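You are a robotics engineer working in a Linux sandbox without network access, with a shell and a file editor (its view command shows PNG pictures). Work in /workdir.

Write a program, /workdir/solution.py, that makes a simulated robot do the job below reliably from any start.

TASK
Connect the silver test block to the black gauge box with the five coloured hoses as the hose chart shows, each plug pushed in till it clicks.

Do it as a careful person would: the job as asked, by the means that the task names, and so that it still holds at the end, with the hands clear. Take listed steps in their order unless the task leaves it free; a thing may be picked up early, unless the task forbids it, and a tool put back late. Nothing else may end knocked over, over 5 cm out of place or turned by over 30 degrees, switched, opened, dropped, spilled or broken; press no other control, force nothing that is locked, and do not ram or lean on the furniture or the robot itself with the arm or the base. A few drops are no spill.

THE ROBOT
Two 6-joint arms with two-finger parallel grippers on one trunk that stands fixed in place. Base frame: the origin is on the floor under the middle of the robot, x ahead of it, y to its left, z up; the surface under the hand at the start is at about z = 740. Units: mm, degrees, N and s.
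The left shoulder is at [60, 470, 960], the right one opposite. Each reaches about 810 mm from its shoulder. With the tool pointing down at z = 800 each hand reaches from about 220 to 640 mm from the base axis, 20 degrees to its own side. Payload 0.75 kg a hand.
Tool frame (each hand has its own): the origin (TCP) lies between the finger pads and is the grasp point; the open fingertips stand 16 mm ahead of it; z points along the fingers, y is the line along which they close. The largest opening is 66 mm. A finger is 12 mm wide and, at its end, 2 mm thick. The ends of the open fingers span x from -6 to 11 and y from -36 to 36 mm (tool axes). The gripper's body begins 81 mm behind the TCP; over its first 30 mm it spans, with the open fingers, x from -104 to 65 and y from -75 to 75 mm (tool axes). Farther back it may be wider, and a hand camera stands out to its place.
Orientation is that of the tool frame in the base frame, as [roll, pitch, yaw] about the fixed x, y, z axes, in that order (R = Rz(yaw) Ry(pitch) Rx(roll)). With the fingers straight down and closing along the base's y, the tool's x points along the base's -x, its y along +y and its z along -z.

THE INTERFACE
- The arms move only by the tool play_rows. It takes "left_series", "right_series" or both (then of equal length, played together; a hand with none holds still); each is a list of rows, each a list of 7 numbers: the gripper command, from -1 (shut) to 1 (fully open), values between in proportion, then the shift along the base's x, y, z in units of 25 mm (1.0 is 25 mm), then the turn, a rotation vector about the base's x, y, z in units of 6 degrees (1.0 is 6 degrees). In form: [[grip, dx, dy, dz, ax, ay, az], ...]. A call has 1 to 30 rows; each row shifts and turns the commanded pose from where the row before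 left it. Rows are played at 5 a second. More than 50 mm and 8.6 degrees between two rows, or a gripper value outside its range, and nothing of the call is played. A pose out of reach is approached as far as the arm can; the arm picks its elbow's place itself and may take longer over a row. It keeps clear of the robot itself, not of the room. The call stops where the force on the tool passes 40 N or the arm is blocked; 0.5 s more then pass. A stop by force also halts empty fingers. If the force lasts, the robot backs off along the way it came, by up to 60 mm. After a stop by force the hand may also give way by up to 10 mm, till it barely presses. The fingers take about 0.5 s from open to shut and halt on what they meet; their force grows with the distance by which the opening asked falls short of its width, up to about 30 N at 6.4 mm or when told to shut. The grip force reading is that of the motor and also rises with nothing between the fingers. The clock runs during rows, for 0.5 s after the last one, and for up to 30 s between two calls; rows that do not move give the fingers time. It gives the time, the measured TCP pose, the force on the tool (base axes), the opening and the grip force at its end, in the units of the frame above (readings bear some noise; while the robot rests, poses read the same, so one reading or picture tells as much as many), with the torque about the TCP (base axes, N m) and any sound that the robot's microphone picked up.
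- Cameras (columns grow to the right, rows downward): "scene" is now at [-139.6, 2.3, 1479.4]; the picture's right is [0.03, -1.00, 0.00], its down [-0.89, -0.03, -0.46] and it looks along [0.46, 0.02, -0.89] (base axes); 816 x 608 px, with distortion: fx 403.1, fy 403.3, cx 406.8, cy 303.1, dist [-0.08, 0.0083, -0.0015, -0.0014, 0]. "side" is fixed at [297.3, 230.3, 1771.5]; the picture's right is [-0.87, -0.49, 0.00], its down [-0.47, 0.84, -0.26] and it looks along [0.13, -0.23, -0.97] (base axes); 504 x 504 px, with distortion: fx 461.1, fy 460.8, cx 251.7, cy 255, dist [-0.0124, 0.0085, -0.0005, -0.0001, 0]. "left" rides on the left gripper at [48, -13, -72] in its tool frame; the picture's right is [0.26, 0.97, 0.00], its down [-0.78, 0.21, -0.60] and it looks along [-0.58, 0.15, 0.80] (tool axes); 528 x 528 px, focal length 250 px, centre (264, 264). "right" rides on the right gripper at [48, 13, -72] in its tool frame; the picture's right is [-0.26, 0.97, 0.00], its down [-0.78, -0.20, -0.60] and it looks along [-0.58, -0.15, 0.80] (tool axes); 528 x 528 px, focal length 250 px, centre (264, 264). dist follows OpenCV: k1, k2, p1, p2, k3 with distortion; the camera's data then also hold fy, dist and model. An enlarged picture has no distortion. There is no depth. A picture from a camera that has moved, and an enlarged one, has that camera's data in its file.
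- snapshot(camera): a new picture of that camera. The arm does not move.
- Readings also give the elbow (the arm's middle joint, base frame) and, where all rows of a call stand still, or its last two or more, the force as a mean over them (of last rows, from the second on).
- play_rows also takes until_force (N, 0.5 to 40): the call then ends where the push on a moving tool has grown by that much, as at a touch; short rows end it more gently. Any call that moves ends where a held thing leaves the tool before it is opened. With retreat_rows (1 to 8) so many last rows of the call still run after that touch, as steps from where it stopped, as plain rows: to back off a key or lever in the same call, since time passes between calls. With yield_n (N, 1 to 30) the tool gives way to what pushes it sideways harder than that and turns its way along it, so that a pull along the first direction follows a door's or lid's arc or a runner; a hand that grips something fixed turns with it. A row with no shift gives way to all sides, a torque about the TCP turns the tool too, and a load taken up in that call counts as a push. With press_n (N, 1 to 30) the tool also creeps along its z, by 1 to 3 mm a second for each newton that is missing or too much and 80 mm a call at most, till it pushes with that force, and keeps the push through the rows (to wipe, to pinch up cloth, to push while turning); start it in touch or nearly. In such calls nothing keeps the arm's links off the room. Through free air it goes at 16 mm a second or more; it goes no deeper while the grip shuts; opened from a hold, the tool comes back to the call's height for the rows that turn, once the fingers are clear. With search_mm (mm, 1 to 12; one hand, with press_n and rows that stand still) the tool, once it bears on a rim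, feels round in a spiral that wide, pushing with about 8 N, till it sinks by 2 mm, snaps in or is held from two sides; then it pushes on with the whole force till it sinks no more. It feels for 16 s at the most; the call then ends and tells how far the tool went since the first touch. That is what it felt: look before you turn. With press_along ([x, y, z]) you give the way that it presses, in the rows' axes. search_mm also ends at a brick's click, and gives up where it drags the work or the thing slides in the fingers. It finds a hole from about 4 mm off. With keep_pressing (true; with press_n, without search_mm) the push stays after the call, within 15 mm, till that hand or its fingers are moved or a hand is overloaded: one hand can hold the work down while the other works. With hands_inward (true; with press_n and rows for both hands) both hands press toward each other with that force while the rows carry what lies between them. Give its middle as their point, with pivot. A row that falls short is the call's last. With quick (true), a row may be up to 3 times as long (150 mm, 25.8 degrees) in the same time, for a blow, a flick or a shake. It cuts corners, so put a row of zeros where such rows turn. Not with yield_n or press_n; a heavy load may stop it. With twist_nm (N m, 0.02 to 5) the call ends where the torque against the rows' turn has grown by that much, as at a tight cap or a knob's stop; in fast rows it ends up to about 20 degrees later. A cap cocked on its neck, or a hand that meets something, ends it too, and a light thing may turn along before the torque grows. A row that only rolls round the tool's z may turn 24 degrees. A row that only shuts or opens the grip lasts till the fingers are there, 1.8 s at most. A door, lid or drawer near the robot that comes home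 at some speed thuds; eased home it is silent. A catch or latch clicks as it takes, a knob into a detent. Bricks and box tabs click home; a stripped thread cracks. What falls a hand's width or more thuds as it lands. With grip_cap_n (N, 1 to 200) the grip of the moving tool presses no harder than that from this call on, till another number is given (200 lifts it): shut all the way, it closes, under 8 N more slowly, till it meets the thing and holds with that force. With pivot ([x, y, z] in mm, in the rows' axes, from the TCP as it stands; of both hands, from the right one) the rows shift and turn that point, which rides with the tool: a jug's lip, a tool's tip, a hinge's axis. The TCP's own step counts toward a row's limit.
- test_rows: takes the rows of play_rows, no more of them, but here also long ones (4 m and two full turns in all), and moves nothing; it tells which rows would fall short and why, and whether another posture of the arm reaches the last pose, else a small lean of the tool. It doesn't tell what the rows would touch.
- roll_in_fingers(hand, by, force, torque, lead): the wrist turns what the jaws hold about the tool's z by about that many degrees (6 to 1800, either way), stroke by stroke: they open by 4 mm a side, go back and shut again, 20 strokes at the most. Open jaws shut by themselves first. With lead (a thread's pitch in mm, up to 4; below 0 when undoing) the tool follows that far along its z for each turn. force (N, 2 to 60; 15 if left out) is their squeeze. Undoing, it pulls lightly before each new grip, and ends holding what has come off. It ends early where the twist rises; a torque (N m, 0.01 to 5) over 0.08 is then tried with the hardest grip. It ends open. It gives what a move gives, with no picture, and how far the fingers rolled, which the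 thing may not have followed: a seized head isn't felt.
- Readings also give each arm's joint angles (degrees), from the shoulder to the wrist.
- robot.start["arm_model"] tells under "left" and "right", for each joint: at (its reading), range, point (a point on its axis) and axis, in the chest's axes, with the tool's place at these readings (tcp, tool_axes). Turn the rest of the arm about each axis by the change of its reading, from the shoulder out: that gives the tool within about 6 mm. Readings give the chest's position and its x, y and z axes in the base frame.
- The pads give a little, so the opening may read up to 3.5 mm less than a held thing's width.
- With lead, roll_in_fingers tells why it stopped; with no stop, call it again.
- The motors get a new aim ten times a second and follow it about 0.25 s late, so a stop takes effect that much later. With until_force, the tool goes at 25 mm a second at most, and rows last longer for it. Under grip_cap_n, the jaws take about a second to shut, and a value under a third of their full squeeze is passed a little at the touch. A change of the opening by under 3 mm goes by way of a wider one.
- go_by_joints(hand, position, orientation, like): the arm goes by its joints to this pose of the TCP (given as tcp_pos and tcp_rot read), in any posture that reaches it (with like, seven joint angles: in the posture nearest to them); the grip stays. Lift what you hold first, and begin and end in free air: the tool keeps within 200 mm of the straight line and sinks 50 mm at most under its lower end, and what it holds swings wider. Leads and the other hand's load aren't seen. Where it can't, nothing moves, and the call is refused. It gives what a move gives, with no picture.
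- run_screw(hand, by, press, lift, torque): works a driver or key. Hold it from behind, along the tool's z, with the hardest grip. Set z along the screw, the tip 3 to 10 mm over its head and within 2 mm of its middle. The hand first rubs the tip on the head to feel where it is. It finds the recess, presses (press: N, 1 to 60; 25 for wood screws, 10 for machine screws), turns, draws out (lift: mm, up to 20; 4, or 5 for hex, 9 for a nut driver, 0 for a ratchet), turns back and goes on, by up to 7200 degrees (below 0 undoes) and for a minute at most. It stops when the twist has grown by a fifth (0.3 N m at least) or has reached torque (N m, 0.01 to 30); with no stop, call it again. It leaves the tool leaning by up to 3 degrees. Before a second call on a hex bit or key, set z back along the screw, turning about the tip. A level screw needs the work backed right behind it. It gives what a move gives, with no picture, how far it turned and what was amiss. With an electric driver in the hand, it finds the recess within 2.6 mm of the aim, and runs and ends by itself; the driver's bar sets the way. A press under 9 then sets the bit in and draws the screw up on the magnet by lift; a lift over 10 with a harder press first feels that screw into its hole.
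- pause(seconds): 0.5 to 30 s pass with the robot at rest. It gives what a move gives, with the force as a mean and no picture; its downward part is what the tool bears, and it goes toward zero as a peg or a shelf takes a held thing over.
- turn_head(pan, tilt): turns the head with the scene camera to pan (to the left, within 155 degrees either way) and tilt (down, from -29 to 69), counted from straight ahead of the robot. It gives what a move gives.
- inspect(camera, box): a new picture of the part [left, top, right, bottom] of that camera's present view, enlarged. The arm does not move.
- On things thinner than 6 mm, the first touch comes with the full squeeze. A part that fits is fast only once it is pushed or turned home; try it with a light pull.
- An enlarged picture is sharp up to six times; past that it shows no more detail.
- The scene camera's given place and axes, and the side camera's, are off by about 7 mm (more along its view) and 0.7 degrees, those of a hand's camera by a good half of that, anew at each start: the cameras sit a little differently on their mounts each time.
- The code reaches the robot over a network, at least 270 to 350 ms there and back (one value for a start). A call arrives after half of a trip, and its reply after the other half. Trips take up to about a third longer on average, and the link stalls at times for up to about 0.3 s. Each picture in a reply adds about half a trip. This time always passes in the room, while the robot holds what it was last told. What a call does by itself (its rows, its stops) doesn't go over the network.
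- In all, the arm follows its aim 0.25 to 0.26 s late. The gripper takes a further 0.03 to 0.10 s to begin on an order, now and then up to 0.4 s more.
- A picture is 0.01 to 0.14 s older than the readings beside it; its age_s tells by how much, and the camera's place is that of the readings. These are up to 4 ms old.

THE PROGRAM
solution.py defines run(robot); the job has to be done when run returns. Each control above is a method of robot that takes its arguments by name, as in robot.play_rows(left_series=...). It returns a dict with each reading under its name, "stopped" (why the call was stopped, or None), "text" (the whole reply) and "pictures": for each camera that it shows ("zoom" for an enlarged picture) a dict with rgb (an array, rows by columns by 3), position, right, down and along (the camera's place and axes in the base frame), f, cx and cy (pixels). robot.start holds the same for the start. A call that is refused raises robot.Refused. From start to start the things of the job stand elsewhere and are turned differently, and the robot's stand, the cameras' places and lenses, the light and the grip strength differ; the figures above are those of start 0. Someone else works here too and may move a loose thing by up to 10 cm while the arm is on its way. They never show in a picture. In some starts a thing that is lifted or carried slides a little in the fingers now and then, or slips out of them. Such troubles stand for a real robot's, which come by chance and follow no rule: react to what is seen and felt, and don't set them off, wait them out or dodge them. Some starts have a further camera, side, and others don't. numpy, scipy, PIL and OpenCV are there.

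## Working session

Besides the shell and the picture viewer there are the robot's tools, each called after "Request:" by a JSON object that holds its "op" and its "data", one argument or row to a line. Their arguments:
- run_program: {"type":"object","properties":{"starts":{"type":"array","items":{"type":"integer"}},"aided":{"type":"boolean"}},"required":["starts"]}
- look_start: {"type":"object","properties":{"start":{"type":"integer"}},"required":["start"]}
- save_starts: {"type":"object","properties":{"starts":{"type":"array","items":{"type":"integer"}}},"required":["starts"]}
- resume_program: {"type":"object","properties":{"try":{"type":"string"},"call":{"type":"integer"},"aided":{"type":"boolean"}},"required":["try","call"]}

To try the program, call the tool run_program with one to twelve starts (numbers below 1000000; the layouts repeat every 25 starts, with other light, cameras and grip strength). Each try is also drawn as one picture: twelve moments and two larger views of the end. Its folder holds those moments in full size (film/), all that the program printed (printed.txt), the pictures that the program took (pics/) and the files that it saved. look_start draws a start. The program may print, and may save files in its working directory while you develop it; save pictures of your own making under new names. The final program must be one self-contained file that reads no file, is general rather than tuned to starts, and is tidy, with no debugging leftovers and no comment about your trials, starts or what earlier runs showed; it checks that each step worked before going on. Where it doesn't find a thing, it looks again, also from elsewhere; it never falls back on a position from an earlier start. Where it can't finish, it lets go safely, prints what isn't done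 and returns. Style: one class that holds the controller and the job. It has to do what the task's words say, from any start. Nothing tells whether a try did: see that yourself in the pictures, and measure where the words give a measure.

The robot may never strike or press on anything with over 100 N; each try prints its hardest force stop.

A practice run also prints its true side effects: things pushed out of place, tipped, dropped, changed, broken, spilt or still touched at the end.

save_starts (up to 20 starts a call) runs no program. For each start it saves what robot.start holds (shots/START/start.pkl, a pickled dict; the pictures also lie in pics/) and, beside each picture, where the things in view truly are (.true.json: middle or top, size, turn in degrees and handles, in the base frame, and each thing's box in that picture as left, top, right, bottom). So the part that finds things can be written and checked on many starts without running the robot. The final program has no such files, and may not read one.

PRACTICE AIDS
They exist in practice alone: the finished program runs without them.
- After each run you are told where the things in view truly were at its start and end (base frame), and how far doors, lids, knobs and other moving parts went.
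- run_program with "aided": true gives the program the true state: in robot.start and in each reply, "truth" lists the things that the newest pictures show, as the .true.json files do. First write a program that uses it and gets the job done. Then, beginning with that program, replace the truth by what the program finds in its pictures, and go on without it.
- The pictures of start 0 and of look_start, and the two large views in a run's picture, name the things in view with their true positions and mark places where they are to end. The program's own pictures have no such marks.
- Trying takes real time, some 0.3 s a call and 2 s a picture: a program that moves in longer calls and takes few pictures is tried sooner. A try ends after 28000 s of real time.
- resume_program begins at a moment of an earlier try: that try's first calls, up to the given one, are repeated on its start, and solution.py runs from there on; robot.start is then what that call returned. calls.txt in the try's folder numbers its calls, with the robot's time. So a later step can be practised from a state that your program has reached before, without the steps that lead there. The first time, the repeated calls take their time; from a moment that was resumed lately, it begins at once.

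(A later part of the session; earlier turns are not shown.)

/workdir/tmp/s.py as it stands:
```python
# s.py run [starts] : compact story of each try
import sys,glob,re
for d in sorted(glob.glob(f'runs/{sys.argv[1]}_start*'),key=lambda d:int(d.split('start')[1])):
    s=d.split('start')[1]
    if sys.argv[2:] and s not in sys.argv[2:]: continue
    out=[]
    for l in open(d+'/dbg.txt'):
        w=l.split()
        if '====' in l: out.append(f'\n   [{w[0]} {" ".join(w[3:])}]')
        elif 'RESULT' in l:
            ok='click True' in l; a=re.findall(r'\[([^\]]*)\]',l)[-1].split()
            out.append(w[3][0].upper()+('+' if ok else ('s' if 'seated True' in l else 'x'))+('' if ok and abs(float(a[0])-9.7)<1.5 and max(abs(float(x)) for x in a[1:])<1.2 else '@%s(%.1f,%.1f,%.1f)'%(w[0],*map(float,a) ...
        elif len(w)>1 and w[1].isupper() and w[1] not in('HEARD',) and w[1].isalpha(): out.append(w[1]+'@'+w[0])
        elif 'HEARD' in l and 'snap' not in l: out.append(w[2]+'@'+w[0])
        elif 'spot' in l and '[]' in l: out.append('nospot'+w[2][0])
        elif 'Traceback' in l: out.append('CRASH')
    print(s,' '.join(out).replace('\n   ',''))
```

```bash
cd /workdir && sed -n 790,1034p src/d_job.py
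```

```text
                pos, axes = self.pose["left"]
                free = self.move(*({"left": (pos + shift, axes)} for shift in pull), step=15)
            if self.reply["right_finger_gap"] > 40:
                self.swing("right", arc, 0)
        self.relax(["right"])
        self.grip(["right"], 60)
        self.park(["right"])
        across = free and self.pose["left"][0][1] > 450
        if across:
            self.move({"left": (np.array([340, 600, BENCH + 300]), tool_axes(45, PITCH))},
                      {"left": (np.array([300, 250, BENCH + 230]), tool_axes(0, PITCH))})
        if free:
            self.lay_down("left", *self.clear_spot("left", colour, across=across))
        else:
            self.let_go(["left"])

    # ------------------------------------------------------------ plugging in

    def facing(self, hand, socket, true_axes, gap, aside=0.0):
        """The pose, as read, that holds the pin gap before the socket and aside of the line of sight."""
        plug, inward = self.held[hand], self.boxes[hand].axes[:, 0]
        true_axes = turn_onto(true_axes @ plug.axes[:, 0], inward) @ true_axes
        tip = plug.pos + PIN_TIP * plug.axes[:, 0] + [0, aside, 0]
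        return socket - gap * inward - true_axes @ tip, true_axes @ self.skew[hand].T

    def sight_line(self, hand):
        """How far aside of the pin a socket has to be for the camera to see it between the fingers."""
        eye = self.camera[hand].pos[1]
        return np.sign(eye) * np.clip(21 - 2.1 * abs(eye), -18, 0)

    def carry(self, colour, hose):
        """Takes the held plugs before their sockets; False if the hose caught on something."""
        ready = {}
        for hand in self.held:
            axes = tool_axes(yaw_of(self.boxes[hand].axes[:, 0]), *self.posture(hand, colour))
            pos, axes = self.facing(hand, self.socket(hand, colour) + self.offset[hand], axes, 60, self.sight_line(hand))
            ready[hand] = np.r_[pos[:2], CARRY_Z], axes
        now = {hand: self.pose[hand] for hand in ready}
        if len(ready) == 2 and not any(self.open_ends(other) for other in hose.under):
            # High and near the robot, other loops slide off it; laid down going forward, it pushes none away.
            stages = [{hand: (np.r_[max(pos[0] - 30, 260), pos[1], BENCH + 140], axes) for hand, (pos, axes) in now.items()},
                      {hand: (np.r_[np.clip(pos[0], 260, 300), pos[1], BENCH + 280], axes) for hand, (pos, axes) in now.items()},
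                      {hand: (np.r_[max(pos[0] - 150, 270), pos[1], BENCH + 230], axes) for hand, (pos, axes) in ready.items()}]
        else:
            stages = [{hand: (np.r_[(pos[:2] * 3 + ready[hand][0][:2]) / 4, BENCH + 130], axes)
                       for hand, (pos, axes) in now.items()},
                      {hand: (pos + [-40, 0, 55], axes) for hand, (pos, axes) in ready.items()}]
        if self.move(*stages, ready, step=25):
            return True
        lost = [hand for hand in ready if self.reply[f"{hand}_finger_gap"] < 3]
        if lost:
            self.let_go(lost)
        return bool(lost) and (not self.held or self.carry(colour, hose))

    def find_socket(self, hand, colour, guess, spread, reach):
        """Measures plug and socket in one picture, and from the socket the tool's true axes."""
        pos, axes = self.pose[hand]
        box, plug = self.boxes[hand], self.held[hand]
        near = (guess - pos) @ axes @ self.skew[hand]
        view = self.look(hand, np.vstack([plug.pos + lattice([-16, 22], [-9, 9], [-9, 9]),
                                          near + (11 + reach / 2) * lattice([0], [-1, 1], [-1, 1])]))
        if not self.check_hold(hand, colour, view):
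            return None
        plug = self.held[hand]
        self.hide_fingers(view, hand)
        for length, radius in ((13.0, 8.7), (PIN_TIP, 3.2)):
            hide(view, np.array([heading(0, roll) @ [x, 0, radius] for x in (0, length)
                                 for roll in range(0, 360, 30)]) @ plug.axes.T + plug.pos)
        pos, axes = self.pose[hand]
        true_axes = axes @ self.skew[hand]
        found = fit(view, socket_outline, likeness(view.tones, "brass"), (guess - pos) @ true_axes,
                    true_axes.T @ box.axes, [spread] * 3 + [min(spread / 2, 4)] * 3, reach)
        note("socket", hand, "q", found.quality, "shown", found.shown, "sd", found.sd[:3], np.degrees(found.sd[3:]), "rel", plug.axes.T @ (found.pos - plug.pos)); shot(view, found)  #dbg
        if found.quality < 0.3 or found.shown < 0.25:
            return None
        true_axes = box.axes @ found.axes.T
        self.skew[hand] = axes.T @ true_axes
        note("   at", pos + true_axes @ found.pos, pos + true_axes @ found.pos - guess, "skew", np.degrees(turn_between(np.eye(3), self.skew[hand])))  #dbg
        return pos + true_axes @ found.pos

    def true_axes(self, hand):
        return self.pose[hand][1] @ self.skew[hand]

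    def mouth(self, hand, socket):
        """Where the tool is when the pin is at the mouth of the socket."""
        plug = self.held[hand]
        return socket - self.true_axes(hand) @ (plug.pos + PIN_TIP * plug.axes[:, 0])

    def line_up(self, hand, colour, farther):
        """Brings the pin just before its socket, taken to be farther off than it looks; returns its place."""
        guess, inward = self.socket(hand, colour) + self.offset[hand], self.boxes[hand].axes[:, 0]
        socket = None
        for aside in (0, 10, -10):
            self.move(*({hand: self.facing(hand, guess, self.true_axes(hand), gap, self.sight_line(hand) + aside)}
                        for gap in (52, 38)), step=10)
            socket = self.find_socket(hand, colour, guess, 10, 16)
            if socket is not None or not self.held[hand].firm:
                break
        if socket is None:
            return None
        self.offset[hand] = self.offset[hand] + socket - guess
        self.move({hand: self.facing(hand, socket, self.true_axes(hand), 22, 0.6 * self.sight_line(hand))}, step=4)
        socket = self.find_socket(hand, colour, socket, 3, 4)
        if socket is None:
            return None
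        self.move({hand: self.facing(hand, socket, self.true_axes(hand), 14)}, step=4)
        self.glide(hand, self.mouth(hand, socket) - 10 * inward)
        closer = self.find_socket(hand, colour, socket, 1.2, 0)
        if not self.held[hand].firm:
            return None
        socket = socket if closer is None else closer
        sight = socket - self.pose[hand][0] - self.true_axes(hand) @ self.camera[hand].pos
        socket = socket + farther * sight / (sight @ inward)
        for gap in (7, 4.5, 2.5, 1):
            self.glide(hand, self.mouth(hand, socket) - gap * inward)
        note("lined", self.boxes[hand].axes.T @ self.true_axes(hand) @ self.held[hand].axes[:, 0] * 57.3, "q", np.degrees(self.joints[hand]))  #dbg
        return socket

    def astray(self, hand, socket):
        """Depth of the pin, and how far it is to the left of and above the socket's axis."""
        return (self.pose[hand][0] - self.mouth(hand, socket)) @ self.boxes[hand].axes

    def slide_in(self, hand, socket):
        """Slides the pin in as far as the catch with a few newtons; returns the depth at which it first stuck."""
        inward, clicks = self.boxes[hand].axes[:, 0], self.clicks
        force, short, stuck = 0.0, 0.0, SEAT
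        for _ in range(14):
            depth = self.astray(hand, socket)[0]
            change = self.joint_step(hand, (2 - 0.9 * short) * inward)
            force += 0.8 * short
            aim = self.aim[hand] + change if short else self.step_aim(hand, change)[0]
            if not self.pull_joints({hand: aim + self.load(hand, 0.8 * short * inward)}):
                break
            short = np.clip(2 + depth - self.astray(hand, socket)[0], 0.01, 2)
            stuck = min(stuck, depth) if short > 1.5 else stuck
            note("  slide F %.1f" % force, self.astray(hand, socket), "lead", np.degrees(self.aim[hand] - self.joints[hand]), self.reply[hand + "_ft_force"], self.reply.get("heard") or "")  #dbg
            if self.clicks > clicks or force > 6 or self.astray(hand, socket)[0] > SEAT + 2 - 1.75 * short:
                break
        return stuck

    def press_home(self, hand, socket):
        """Raises the push step by step till the catch clicks."""
        inward, clicks, start = self.boxes[hand].axes[:, 0], self.clicks, self.astray(hand, socket)[0]
        for _ in range(8):
            change = self.joint_step(hand, 0.4 * inward) + self.load(hand, 2 * inward)
            moving = self.pull_joints({hand: self.aim[hand] + change})
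            note("  press", self.astray(hand, socket), "lead", np.degrees(self.aim[hand] - self.joints[hand]), self.reply[hand + "_ft_force"], self.reply.get("heard") or "")  #dbg
            if self.clicks > clicks or not moving or self.astray(hand, socket)[0] > start + 6:
                break

    def plug_in(self, hand, colour):
        """Latches the held plug in its socket and lets go of it; False if that did not work."""
        farther = 0.0
        for _ in range(3):
            clicks = self.clicks
            socket = self.line_up(hand, colour, farther)
            if socket is not None:
                stuck = self.slide_in(hand, socket)
                seated = self.astray(hand, socket)[0] > SEAT - 3
                if not seated:
                    farther += np.clip(stuck, -4, 2)
                elif self.clicks == clicks:
                    self.press_home(hand, socket)
                self.relax([hand])
                note("RESULT", colour, hand, "lean", self.posture(hand, colour), "stuck", stuck, "seated", seated, "click", self.clicks > clicks, self.astray(hand, socket))  #dbg
                if self.clicks > clicks:
                    self.latched.add((colour, hand))
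                    self.let_go([hand], back=8)
                    return True
            else: note("NOSOCKET", hand)  #dbg
            self.move({hand: (self.pose[hand][0] - 25 * self.boxes[hand].axes[:, 0], self.pose[hand][1])}, step=6)
            if not self.held[hand].firm:
                break
        return False

    # ------------------------------------------------------------ the whole job

    def graspable(self, hand, plug, latched):
        return any(self.grasps(hand, plug.pos, heading(plug.yaw)[:, 0], PITCH, latched))

    def next_hose(self, hoses):
        """The first hose of the order in which the hoses get least in each other's way."""
        outwards = -np.array([self.boxes[hand].axes[:2, 0] for hand in HANDS])
        costs = {}
        for first, hose in hoses.items():
            sockets = np.array([self.socket(hand, first)[:2] for hand in HANDS])
            loop = np.vstack([sockets + 15 * outwards, hose_loop(sockets + 38 * outwards, outwards)])
            doubt = 10 + 0.07 * cdist(loop, sockets).min(1)
            for later, other in hoses.items():
                gaps = [np.maximum(distance(loop, plug.pos) - 16, 0) for plug in other.plugs.values()]
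                blocked = sum(self.graspable(hand, plug, self.latched) and not self.graspable(
                    hand, plug, self.latched | {(first, end) for end in HANDS}) for hand, plug in other.plugs.items())
                costs[first, later] = (
                    sum(8 * np.exp(-0.5 * (gap / doubt) ** 2).max() for gap in gaps) + 20 * blocked
                    + sum(10 * (later in plug.near) for plug in hose.plugs.values()) + 9 * (later in hose.under)
                    + 3 * self.setbacks[first] + 0.003 * (other.course[:, 0].mean() - hose.course[:, 0].mean()))
        order = min(permutations(hoses), key=lambda order: sum(
            costs[first, later] for i, first in enumerate(order) for later in order[i + 1:]))
        note("order", order, [round(costs[a, b], 1) for i, a in enumerate(order) for b in order[i + 1:]])  #dbg
        return order[0]

    def serve(self, colour, hose):
        """Connects a hose, or first frees it or brings an end of it to where its plug can be gripped."""
        note("==== connect", colour)  #dbg
        if hose.pinned:
            self.draw_out(colour, hose)
            return
        for hand in self.open_ends(colour):
            plug = hose.plugs.get(hand)
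            free = plug and self.grasp_pose(hand, plug.pos, plug.pos + self.offset[hand], heading(plug.yaw)[:, 0], PITCH)
            if (not free or self.misses[colour, hand] > 1) and self.fetch(hand, colour, hose.course):
                return
        if hose.plugs and self.pick(colour, hose.plugs) and self.carry(colour, hose):
            for hand in list(self.held):
                self.plug_in(hand, colour)
        for hand in list(self.held):
            self.lay_down(hand, *self.clear_spot(hand, colour))

    def run(self):
        self.calibrate()
        untwistings = 0
        for rounds_left in range(ROUNDS, -1, -1):
            self.park()
            if not self.survey():
                print("The test block or the gauge box is not to be found.")
                break
            if rounds_left == ROUNDS:
                self.sight_sockets()
            hoses = self.find_hoses() if rounds_left else {}
            if not hoses:
                break
            pinned = [colour for colour in hoses if hoses[colour].pinned]
            if not pinned and untwistings < UNTWISTINGS and self.untwist(hoses):
                untwistings += 1
                continue
            colour = pinned[0] if pinned else self.next_hose(hoses)
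            before = len(self.latched)
            self.serve(colour, hoses[colour])
            self.setbacks[colour] += 0.5 * (len(self.latched) == before)
        missing = [f"{colour} hose at the {BOX_NAME[hand]}" for colour in COLOURS for hand in self.open_ends(colour)]
        print("Not connected: " + ", ".join(missing) if missing else "All five hoses are connected.")


def run(robot):
    HoseJob(robot).run()
```

```bash
cd /workdir && cat src/c_vis.py | sed -n 1,454p | cut -c1-170 | sed -n 150,454p
```

```text
    peaks = np.argwhere((blurred == ndimage.maximum_filter(blurred, 13)) & (blurred > 0.3))
    yaws = np.arange(-180, 180, 5)
    rots = np.array([heading(yaw)[:2, :2].T for yaw in yaws])
    core, flanks = lattice(range(-11, 12, 4), [-6, -2, 2, 6]), lattice(range(-11, 12, 4), [-12.5, 12.5])
    ends = lattice([-18, 18], [-6, -3, 3, 6])
    behind = lattice(range(-30, -61, -6), np.linspace(-1, 1, 15))
    behind[:, 1] *= 0.55 * (-behind[:, 0] - 22)
    plugs = []
    for peak in sorted(peaks, key=lambda cell: -blurred[tuple(cell)])[:25]:
        middles = peak + lattice(*[range(-4, 5, 2)] * 2)

        def seen(spots, where=image):
            return read_map(where, (spots @ rots)[None] + middles[:, None, None])

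        hose = seen(behind, thin).reshape(len(middles), len(yaws), -1, 15).max(-1).mean(-1)
        shape = seen(core).mean(-1) - 0.7 * seen(flanks).mean(-1) - 0.5 * seen(ends).mean(-1)
        score = shape + 0.4 * hose
        i, j = np.unravel_index(score.argmax(), score.shape)
        if shape[i, j] > 0.3:
            plugs.append(SimpleNamespace(pos=np.r_[middles[i] + corner, LYING_Z], yaw=float(yaws[j]),
                                         score=score[i, j], hose=hose[i, j]))
    return sorted(plugs, key=lambda plug: -plug.score)


def cell_of(places):
    """Map indices of places on the bench."""
    cells = np.clip(np.round(np.asarray(places)[..., :2] - MAP_CORNER), 0, np.array(MAP_SIZE) - 1)
    return tuple(np.moveaxis(cells.astype(int), -1, 0))


def hull_of(cells):
    """The convex part of the map that these cells span."""
    return cv2.fillConvexPoly(np.zeros(MAP_SIZE, np.uint8), cv2.convexHull(cells[:, ::-1].astype(np.int32)), 1) > 0


def trace_hose(seen, hidden):
    """The longest course along what is seen of a hose, passing where it may lie hidden."""
    seen, hidden = seen[::2, ::2], hidden[::2, ::2]
    cost = np.where(seen > 0.45, 2 - seen, np.where(hidden, 3.0, 30.0))
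    index = np.arange(cost.size).reshape(cost.shape)
    links = [(index[:-1], index[1:], 1), (index[:, :-1], index[:, 1:], 1),
             (index[:-1, :-1], index[1:, 1:], 1.41), (index[1:, :-1], index[:-1, 1:], 1.41)]
    source, target = (np.concatenate([link[k].ravel() for link in links]) for k in (0, 1))
    length = np.concatenate([np.full(link[0].size, link[2]) for link in links])
    graph = sparse.csr_matrix((length * (cost.flat[source] + cost.flat[target]), (source, target)),
                              shape=(cost.size, cost.size))
    pieces, count = ndimage.label(seen > 0.45, np.ones((3, 3)))
    if not count:
        return np.zeros((0, 2))
    end = np.flatnonzero(pieces == 1 + np.bincount(pieces.ravel())[1:].argmax())[0]
    for _ in range(3):
        total, before = dijkstra(graph, directed=False, indices=end, return_predecessors=True, limit=2000)
        gain, reached = np.zeros(cost.size), np.flatnonzero(np.isfinite(total))
        for cell in reached[np.argsort(total[reached])[1:]]:
            gain[cell] = gain[before[cell]] + (1 if cost.flat[cell] < 2 else -0.07 * cost.flat[cell])
        end = gain.argmax()
    chain = [end]
    while before[chain[-1]] >= 0:
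        chain.append(before[chain[-1]])
    course = 2.0 * np.transpose(np.unravel_index(chain, cost.shape)) + MAP_CORNER
    return ndimage.uniform_filter1d(course, 5, axis=0, mode="nearest")


def map_bench(views, boxes):
    """Where each colour lies on the open bench, what else stands there, what hides it, and what is bare."""
    tones = top_view(views, LYING_Z)
    bare = (np.hypot(tones[..., 0], tones[..., 1]) < 0.09) & tones.any(2)
    pieces = ndimage.label(cv2.morphologyEx(bare.astype(np.uint8), cv2.MORPH_OPEN, disc(6)))[0]
    mat = np.argwhere(np.isin(pieces, 1 + np.flatnonzero(np.bincount(pieces.ravel())[1:] > 5000)))
    bench = ndimage.binary_erosion(hull_of(mat), disc(2))
    places = lattice(*map(range, MAP_SIZE)).reshape(*MAP_SIZE, 2) + MAP_CORNER
    free, roomy = np.ones(MAP_SIZE, bool), np.ones(MAP_SIZE, bool)
    for hand, box in boxes.items():
        depth, width = np.moveaxis((places - box.pos[:2]) @ box.axes[:2, :2], -1, 0)
        beyond = abs(width) - BOX_SIZE[hand][1] / 2
        free &= (depth < 125) | (beyond > 150)
        roomy &= (depth < -45) | (beyond > 150)
        corners = box.pos + lattice([-3, BOX_SIZE[hand][0]], np.array([-0.5, 0.5]) * BOX_SIZE[hand][1], [-36, 32]) @ box.axes.T
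        eye = views[0].pos
        shadow = eye + (corners - eye) * (LYING_Z - eye[2]) / (corners[:, 2:] - eye[2])
        free &= ~ndimage.binary_dilation(hull_of(np.transpose(cell_of(np.vstack([shadow, corners])))), disc(3))
        free &= (depth < 0) | (beyond > 0)
    maps = {colour: likeness(tones, "bright" if colour == "white" else colour) * (bench & free) for colour in COLOURS}
    plugs = {colour: find_plugs(maps[colour], MAP_CORNER) for colour in COLOURS}
    things = bench & free & ~bare
    for plug in (plug for colour in COLOURS for plug in plugs[colour] if plug.score > 0.9 and plug.hose > 0.7):
        things &= ~hull_of(np.transpose(cell_of(plug.pos + lattice([-18, 18], [-10, 10], [0]) @ heading(plug.yaw).T)))
    things = cv2.morphologyEx(things.astype(np.uint8), cv2.MORPH_OPEN, disc(11)) > 0
    return SimpleNamespace(maps=maps, plugs=plugs, things=things, hidden=free & ~(bench & bare), safe=bench & ~things,
                           roomy=roomy, bare=ndimage.binary_closing(bare, disc(1)))


# ---------------------------------------------------------------- fitting outlines in hand views
# An outline gives, for an eye in the thing's own axes, points on its visible edges, their
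# tangents, and the way out of the thing (zero on edges that lie within its silhouette).

def plug_outline(eye):
    """The hexagon and the ferrule of a plug, x toward the pin."""
    along, rows = np.array([1.0, 0, 0]), []
    faces = rolls(range(0, 360, 60))
    facing = [(face[:, 1] @ eye - 7.5) / np.linalg.norm(eye) for face in faces]
    for i, face in enumerate(faces):
        normal, across = face[:, 1], face[:, 2]
        shown = [facing[i] > 0.1, facing[(i + 1) % 6] > 0.1]
        if any(shown):
            outward = (normal + faces[(i + 1) % 6][:, 1]) * (not all(shown))
            rows += [(7.5 * normal + 4.33 * across + x * along, along, outward) for x in np.linspace(-11.5, 11.5, 15)]
        ends = {1: along, -1: 0 * along} if shown[0] else {-1: normal} if -0.45 < facing[i] < 0 else {}
        for end, outward in ends.items():
            for w in np.linspace(-3.6, 3.6, 9):
                radius = np.hypot(7.5, w)
                rows.append((7.5 * normal + w * across + end * (HEXAGON - 0.55 * (radius - 7.5)) * along,
                             across - end * 0.55 * w / radius * along, outward))
    for x, radius, arc, count in ((-14.88, 5.95, 100, 25), (-15.88, 4.35, 70, 11), (-23.88, 4.4, 70, 13)):
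        for face in rolls(np.degrees(np.arctan2(eye[2], eye[1])) + np.linspace(-arc, arc, count)):
            rows.append((radius * face[:, 1] + x * along, face[:, 2], -face[:, 1] * (radius > 5)))
    return np.transpose(rows, (1, 0, 2))


def socket_outline(_eye):
    """The brass hexagon round a socket, x into the box."""
    faces = rolls(range(0, 360, 60))
    return np.transpose([(radius * (0.866 * face[:, 1] + w * face[:, 2]), face[:, 2], out * face[:, 1])
                         for face in faces for radius, out, count in ((10.05, 1, 12), (5.0, -1, 6))
                         for w in np.linspace(-0.4, 0.4, count)], (1, 0, 2))


def finger_outline(eye):
    """The ends of both fingers when fully open, tool axes."""
    rows = []
    near = np.sign(eye[1])
    for side, tip, skew, front, slope, back in ((near, 32.43, -0.08, -3.41, 0.08, 8.18),
                                                (-near, 33.48, -0.16, -1.19, 0.21, 8.32)):
        for start, way, outward, steps in (
                ([0, side * tip, FINGER_TIP], [1, side * skew, 0], [0, -side, 1], np.linspace(-3.5, 3.5, 8)),
                ([front, side * 33, FINGER_TIP], [-slope, 0, -1], [-1, -side, 0], np.linspace(3, 28, 14)),
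                ([back, side * 35, FINGER_TIP], [0.21, side * 0.4, -1], [1, 0, 1], np.linspace(2, 22, 14))):
            rows += [(start + step * np.array(way), way, outward) for step in steps]
    return np.transpose(np.array(rows, float), (1, 0, 2))


def finger_points(opening, side):
    """Points all over one finger, tool axes."""
    return np.array([[x, side * y, FINGER_TIP - up] for up in range(0, 71, 7)
                     for x in np.linspace(-3.5 - 0.38 * up, 8.5 + 0.21 * up, 3)
                     for y in (opening / 2 + 0.2 + 0.09 * up, opening / 2 + 2.5 + 0.4 * up)])


def hand_points(opening):
    """Points of both fingers and of the gripper's body, tool axes."""
    return np.vstack([finger_points(opening, 1), finger_points(opening, -1),
                      lattice([-20, 20], [-75, 75], [-81]), lattice([-104, 65], [-22, 22], [-81])])


def drawn(view, outline, pos, axes):
    """An outline's points, their pixels, their normals in the picture, and which are on the rim."""
    points, tangents, outward = outline(axes.T @ (view.pos - pos))
    pixels = project(view, points @ axes.T + pos)
    tangents = unit(project(view, (points + 0.1 * tangents) @ axes.T + pos) - pixels)
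    normals = np.c_[-tangents[:, 1], tangents[:, 0]]
    side = np.sum((project(view, (points + 0.1 * outward) @ axes.T + pos) - pixels) * normals, 1)
    return points, pixels, normals * np.where(side < 0, -1, 1)[:, None], outward.any(1)


def find_edges(view, mask, pixels, normals, rim, span, trust):
    """The best edge within span pixels of each point, and how sure it is; trust if off the mask's."""
    offsets = np.arange(-span - 5, span + 6.0)
    lines = pixels[:, None] + offsets[:, None] * normals[:, None]
    sideways = (normals[:, ::-1] * [1, -1])[:, None]
    profile = np.mean([sample(view.rgb, lines + k * sideways) for k in (-3, -1.5, 0, 1.5, 3)], 0)
    inside = np.mean([sample(mask, lines + k * sideways) for k in (-2, 0, 2)], 0)
    clear = ndimage.minimum_filter1d(sample(view.clear, lines), 9, axis=1)
    slope = np.linalg.norm(ndimage.gaussian_filter1d(profile, 1.0, axis=1, order=1, mode="nearest"), axis=2)
    within, beyond = ((np.roll(inside, 3 * k, 1) + np.roll(inside, 4 * k, 1)) / 2 for k in (1, -1))
    fitting = np.where(rim[:, None], np.clip(1.5 * (within - beyond), trust, 1), 1)
    peak = (slope >= np.roll(slope, 1, 1)) & (slope >= np.roll(slope, -1, 1)) & (abs(offsets) <= span)
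    sure = slope / (slope + 1.5) * fitting * peak * clear
    i = np.arange(len(pixels))
    j = np.clip((sure * (1 - 0.5 * (offsets / (span + 6)) ** 2)).argmax(1), 1, len(offsets) - 2)
    a, b, c = slope[i, j - 1], slope[i, j], slope[i, j + 1]
    shift = offsets[j] + np.clip(0.5 * (a - c) / np.minimum(a - 2 * b + c, -1e-6), -0.5, 0.5)
    return pixels + shift[:, None] * normals, sure[i, j]


def places_round(view, pos, reach, depths):
    """A grid of places across the line of sight to pos."""
    steps = np.arange(-reach, reach + 0.1, 1.0)
    return pos + lattice(steps, steps, depths) @ (turn_onto(view.axes[:, 2], unit(pos - view.pos)) @ view.axes).T


def best_overlap(view, outline, mask, pos, axes, reach):
    """The place within reach of pos where the outline's rim best encloses the mask."""
    points, _, normals, rim = drawn(view, outline, pos, axes)
    places = places_round(view, pos, reach, [-6, 0, 6])
    pixels = project(view, places[:, None] + points[rim] @ axes.T)
    margin = normals[rim] * 1.1 * view.f / ((pos - view.pos) @ view.axes[:, 2])
    inner, outer = pixels - margin, pixels + margin
    step = np.clip(sample(mask, inner) - sample(mask, outer), -1, 1)
    return places[(step * sample(view.clear, inner) * sample(view.clear, outer)).sum(1).argmax()]


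def edge_maps(view, blur):
    """For each of twelve directions, how near each pixel is to an edge that faces that way."""
    smooth = cv2.GaussianBlur(view.rgb, (0, 0), 1.3)
    by_row, by_column = np.gradient(smooth, axis=(0, 1))
    xx, xy, yy = ((a * b).sum(2) for a, b in ((by_column, by_column), (by_column, by_row), (by_row, by_row)))
    maps = []
    for angle in np.radians(range(0, 360, 30)):
        power = np.maximum(2 * ((xx - yy) * np.cos(angle) + 2 * xy * np.sin(angle)) - xx - yy, 0).astype(np.float32)
        maps.append(cv2.GaussianBlur(cv2.dilate(power / (power + 1.5), disc(blur)), (0, 0), blur) * view.clear)
    return np.array(maps)


def fit(view, outline, mask, pos, axes, spread, reach=0, spans=(1.6, 1.0, 0.6, 0.35, 0.25), trust=0.0):
    """Fits an outline to the picture; spread is how far off (mm, degrees) pos and axes may be."""
    prior = 1 / np.r_[spread[:3], np.radians(spread[3:])] ** 2
    first_pos, first_axes = pos, axes
    if reach:
        pos = best_overlap(view, outline, mask, pos, axes, reach)
    scale = view.f / ((pos - view.pos) @ view.axes[:, 2])
    for span in np.maximum(np.round(scale * np.array(spans)), 3):
        points, pixels, normals, rim = drawn(view, outline, pos, axes)
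        edges, sure = find_edges(view, mask, pixels, normals, rim, span, trust)

        def misses(change):
            moved = points @ (axes @ turn(change[3:])).T + pos + first_axes @ change[:3]
            return np.sum((project(view, moved) - edges) * normals, 1)

        for _ in range(5):
            miss = misses(np.zeros(6))
            jacobian = np.transpose([(misses(1e-4 * e) - miss) / 1e-4 for e in np.eye(6)])
            weight = 0.3 * sure / (max(0.5, span / 6) ** 2 + miss ** 2)
            strayed = np.r_[first_axes.T @ (pos - first_pos), turn_between(np.eye(3), first_axes.T @ axes)]
            normal = jacobian.T @ (jacobian * weight[:, None]) + np.diag(prior)
            change = -np.linalg.solve(normal, jacobian.T @ (weight * miss) + prior * strayed)
            pos, axes = pos + first_axes @ change[:3], axes @ turn(change[3:])
    support = sure / (1 + (misses(np.zeros(6)) / 0.8) ** 2)
    shown = sample(view.clear, pixels[None]).mean()
    return SimpleNamespace(pos=pos, axes=axes, shown=shown, quality=support.mean() / max(shown, 0.3),
                           points=points, support=support, sd=np.sqrt(np.diag(np.linalg.inv(normal))),  #dbg
                           )


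def fit_plug(view, colour, pos, axes):
    return fit(view, plug_outline, likeness(view.tones, colour), pos, axes, [4, 4, 4, 10, 6, 6],
               spans=(0.8, 0.5, 0.35, 0.25), trust=0.5)


def seek_plug(view, colour, pos, axes, reach, yaws, tilts, depth=8):
    """The best fit of a plug within reach and depth of pos, turned from axes by these angles and at any roll."""
    keep(view, colour, pos, axes, reach, yaws, tilts)  #dbg
    edges = edge_maps(view, 0.3 * view.f / np.linalg.norm(pos - view.pos))
    places = places_round(view, pos, reach, range(-depth, depth + 1, 4))
    tinted = sample(likeness(view.tones, colour),
                    project(view, places[:, None] + lattice([-9, -3, 3, 9], [-3, 3], [3]) @ axes.T)).mean(1)
    places = places[tinted >= 0.5 * tinted.max()]
    seen = ((places - view.pos) @ view.axes).astype(np.float32)
    starts = []
    for turned in axes @ Rotation.from_euler("ZYX", lattice(yaws, tilts, range(0, 60, 12)), degrees=True).as_matrix():
        points, _, normals, _ = (part[::2] for part in drawn(view, plug_outline, pos, turned))
        direction = np.round(np.arctan2(normals[:, 1], normals[:, 0]) * 12 / np.pi).astype(int) % 12
        x, y, z = seen.T[:, :, None] + (points @ turned.T @ view.axes).T[:, None].astype(np.float32)
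        column, row = (np.clip(u * view.f / z + centre + 0.5, 0, size - 1).astype(int)
                       for u, centre, size in zip((x, y), view.centre, edges.shape[:0:-1]))
        scores = edges[direction, row, column].mean(1)
        starts.append((scores.max(), places[scores.argmax()], turned))
    starts.sort(key=lambda start: -start[0])
    return max((fit_plug(view, colour, *start[1:]) for start in starts[:6]), key=lambda found: found.quality)


def find_row(view, pitch, pos, axes):
    """Middle and direction of a row of five sockets that is known to within some cm and degrees; or None."""
    radius = 8 * view.f / np.linalg.norm(pos - view.pos)
    brass = cv2.morphologyEx(np.clip(likeness(view.tones, "brass"), -0.2, 0.8), cv2.MORPH_CLOSE, disc(0.8 * radius))
    blobs = cv2.GaussianBlur(brass, (0, 0), 0.6 * radius) - cv2.GaussianBlur(brass, (0, 0), 1.4 * radius)
    blobs = np.tanh(np.maximum(blobs, 0) / 0.3) * view.clear
    marks, weights = pitch * np.arange(-2, 2.1, 0.5), np.resize([1 / 5, -1 / 4], 9)
    best = np.zeros(5)
    for step, reach in ((4.0, 11), (1.5, 4), (0.5, 4)):
        places = best[:3] + step * lattice(*[range(-reach, reach + 1)] * 3)
        choices = []
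        for angles in best[3:] + 0.6 * step * lattice(*[range(-4, 5)] * 2):
            row = np.outer(marks, axes @ heading(*angles)[:, 1])
            scores = sample(blobs, project(view, pos + places[:, None] + row)) @ weights
            scores -= 0.02 * (np.sum(places ** 2, 1) / 30 ** 2 + np.sum(angles ** 2) / 6 ** 2)
            choices.append((scores.max(), *places[scores.argmax()], *angles))
        score, best = max(choices)[0], np.array(max(choices)[1:])
    note("row", score, best)  #dbg
    return (pos + best[:3], axes @ heading(*best[3:])[:, 1]) if score > 0.3 else None


def find_dial(view, pos, axes):
    """The middle of a dial's face that is known to within two cm; or None."""
    light = cv2.GaussianBlur(view.tones[..., 2], (0, 0), 1.5)
    circle = np.array([axes @ heading(angle)[:, 0] for angle in range(0, 360, 10)])
    for step, reach in ((2.0, 10), (0.7, 4)):
        places = pos + step * lattice(*[range(-reach, reach + 1)] * 2, range(-7, 8)) @ axes.T
        inner, outer = (project(view, places[:, None] + radius * circle) for radius in (22.5 - step / 2, 25 + step / 2))
        contrast = np.clip(sample(light, inner) - sample(light, outer), -0.6, 0.6)
        scores = (contrast * sample(view.clear, inner) * sample(view.clear, outer)).mean(1)
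        pos = places[scores.argmax()]
    note("dial", pos, scores.max())  #dbg
    return pos if scores.max() > 0.35 else None
```

```bash
cd /workdir && python3 tmp/s.py 040 41 46 | cut -c1-260
```

```text
41 [19.5 yellow] L+@86.1(11.3,0.1,0.0) R+@118.3(11.3,0.0,0.1) [126.0 green] L+ R+ [232.6 red] BADHOLD@266.1 MISSED@270.6 [278.9 white] R+@350.8(11.7,0.2,-0.4) L+ [391.4 red] STOPPED@425.6 R+@463.7(12.1,0.0,-0.2) [471.8 red] L+ PEEK@545.5
46 [19.8 red] CROWDED@29.1 L+ R+@121.6(11.6,-0.3,0.7) [129.4 blue] CROWDED@138.7 L+ R+@233.5(11.6,-0.1,0.6) PEEK@250.2 [250.2 yellow] FETCH@250.2 LAY@277.1 thud,@298.5 PEEK@312.0 [312.0 white] L+@376.7(11.2,-0.7,-0.2) R+ PEEK@425.1 [425.1 yellow] FETCH@425.1 L
```

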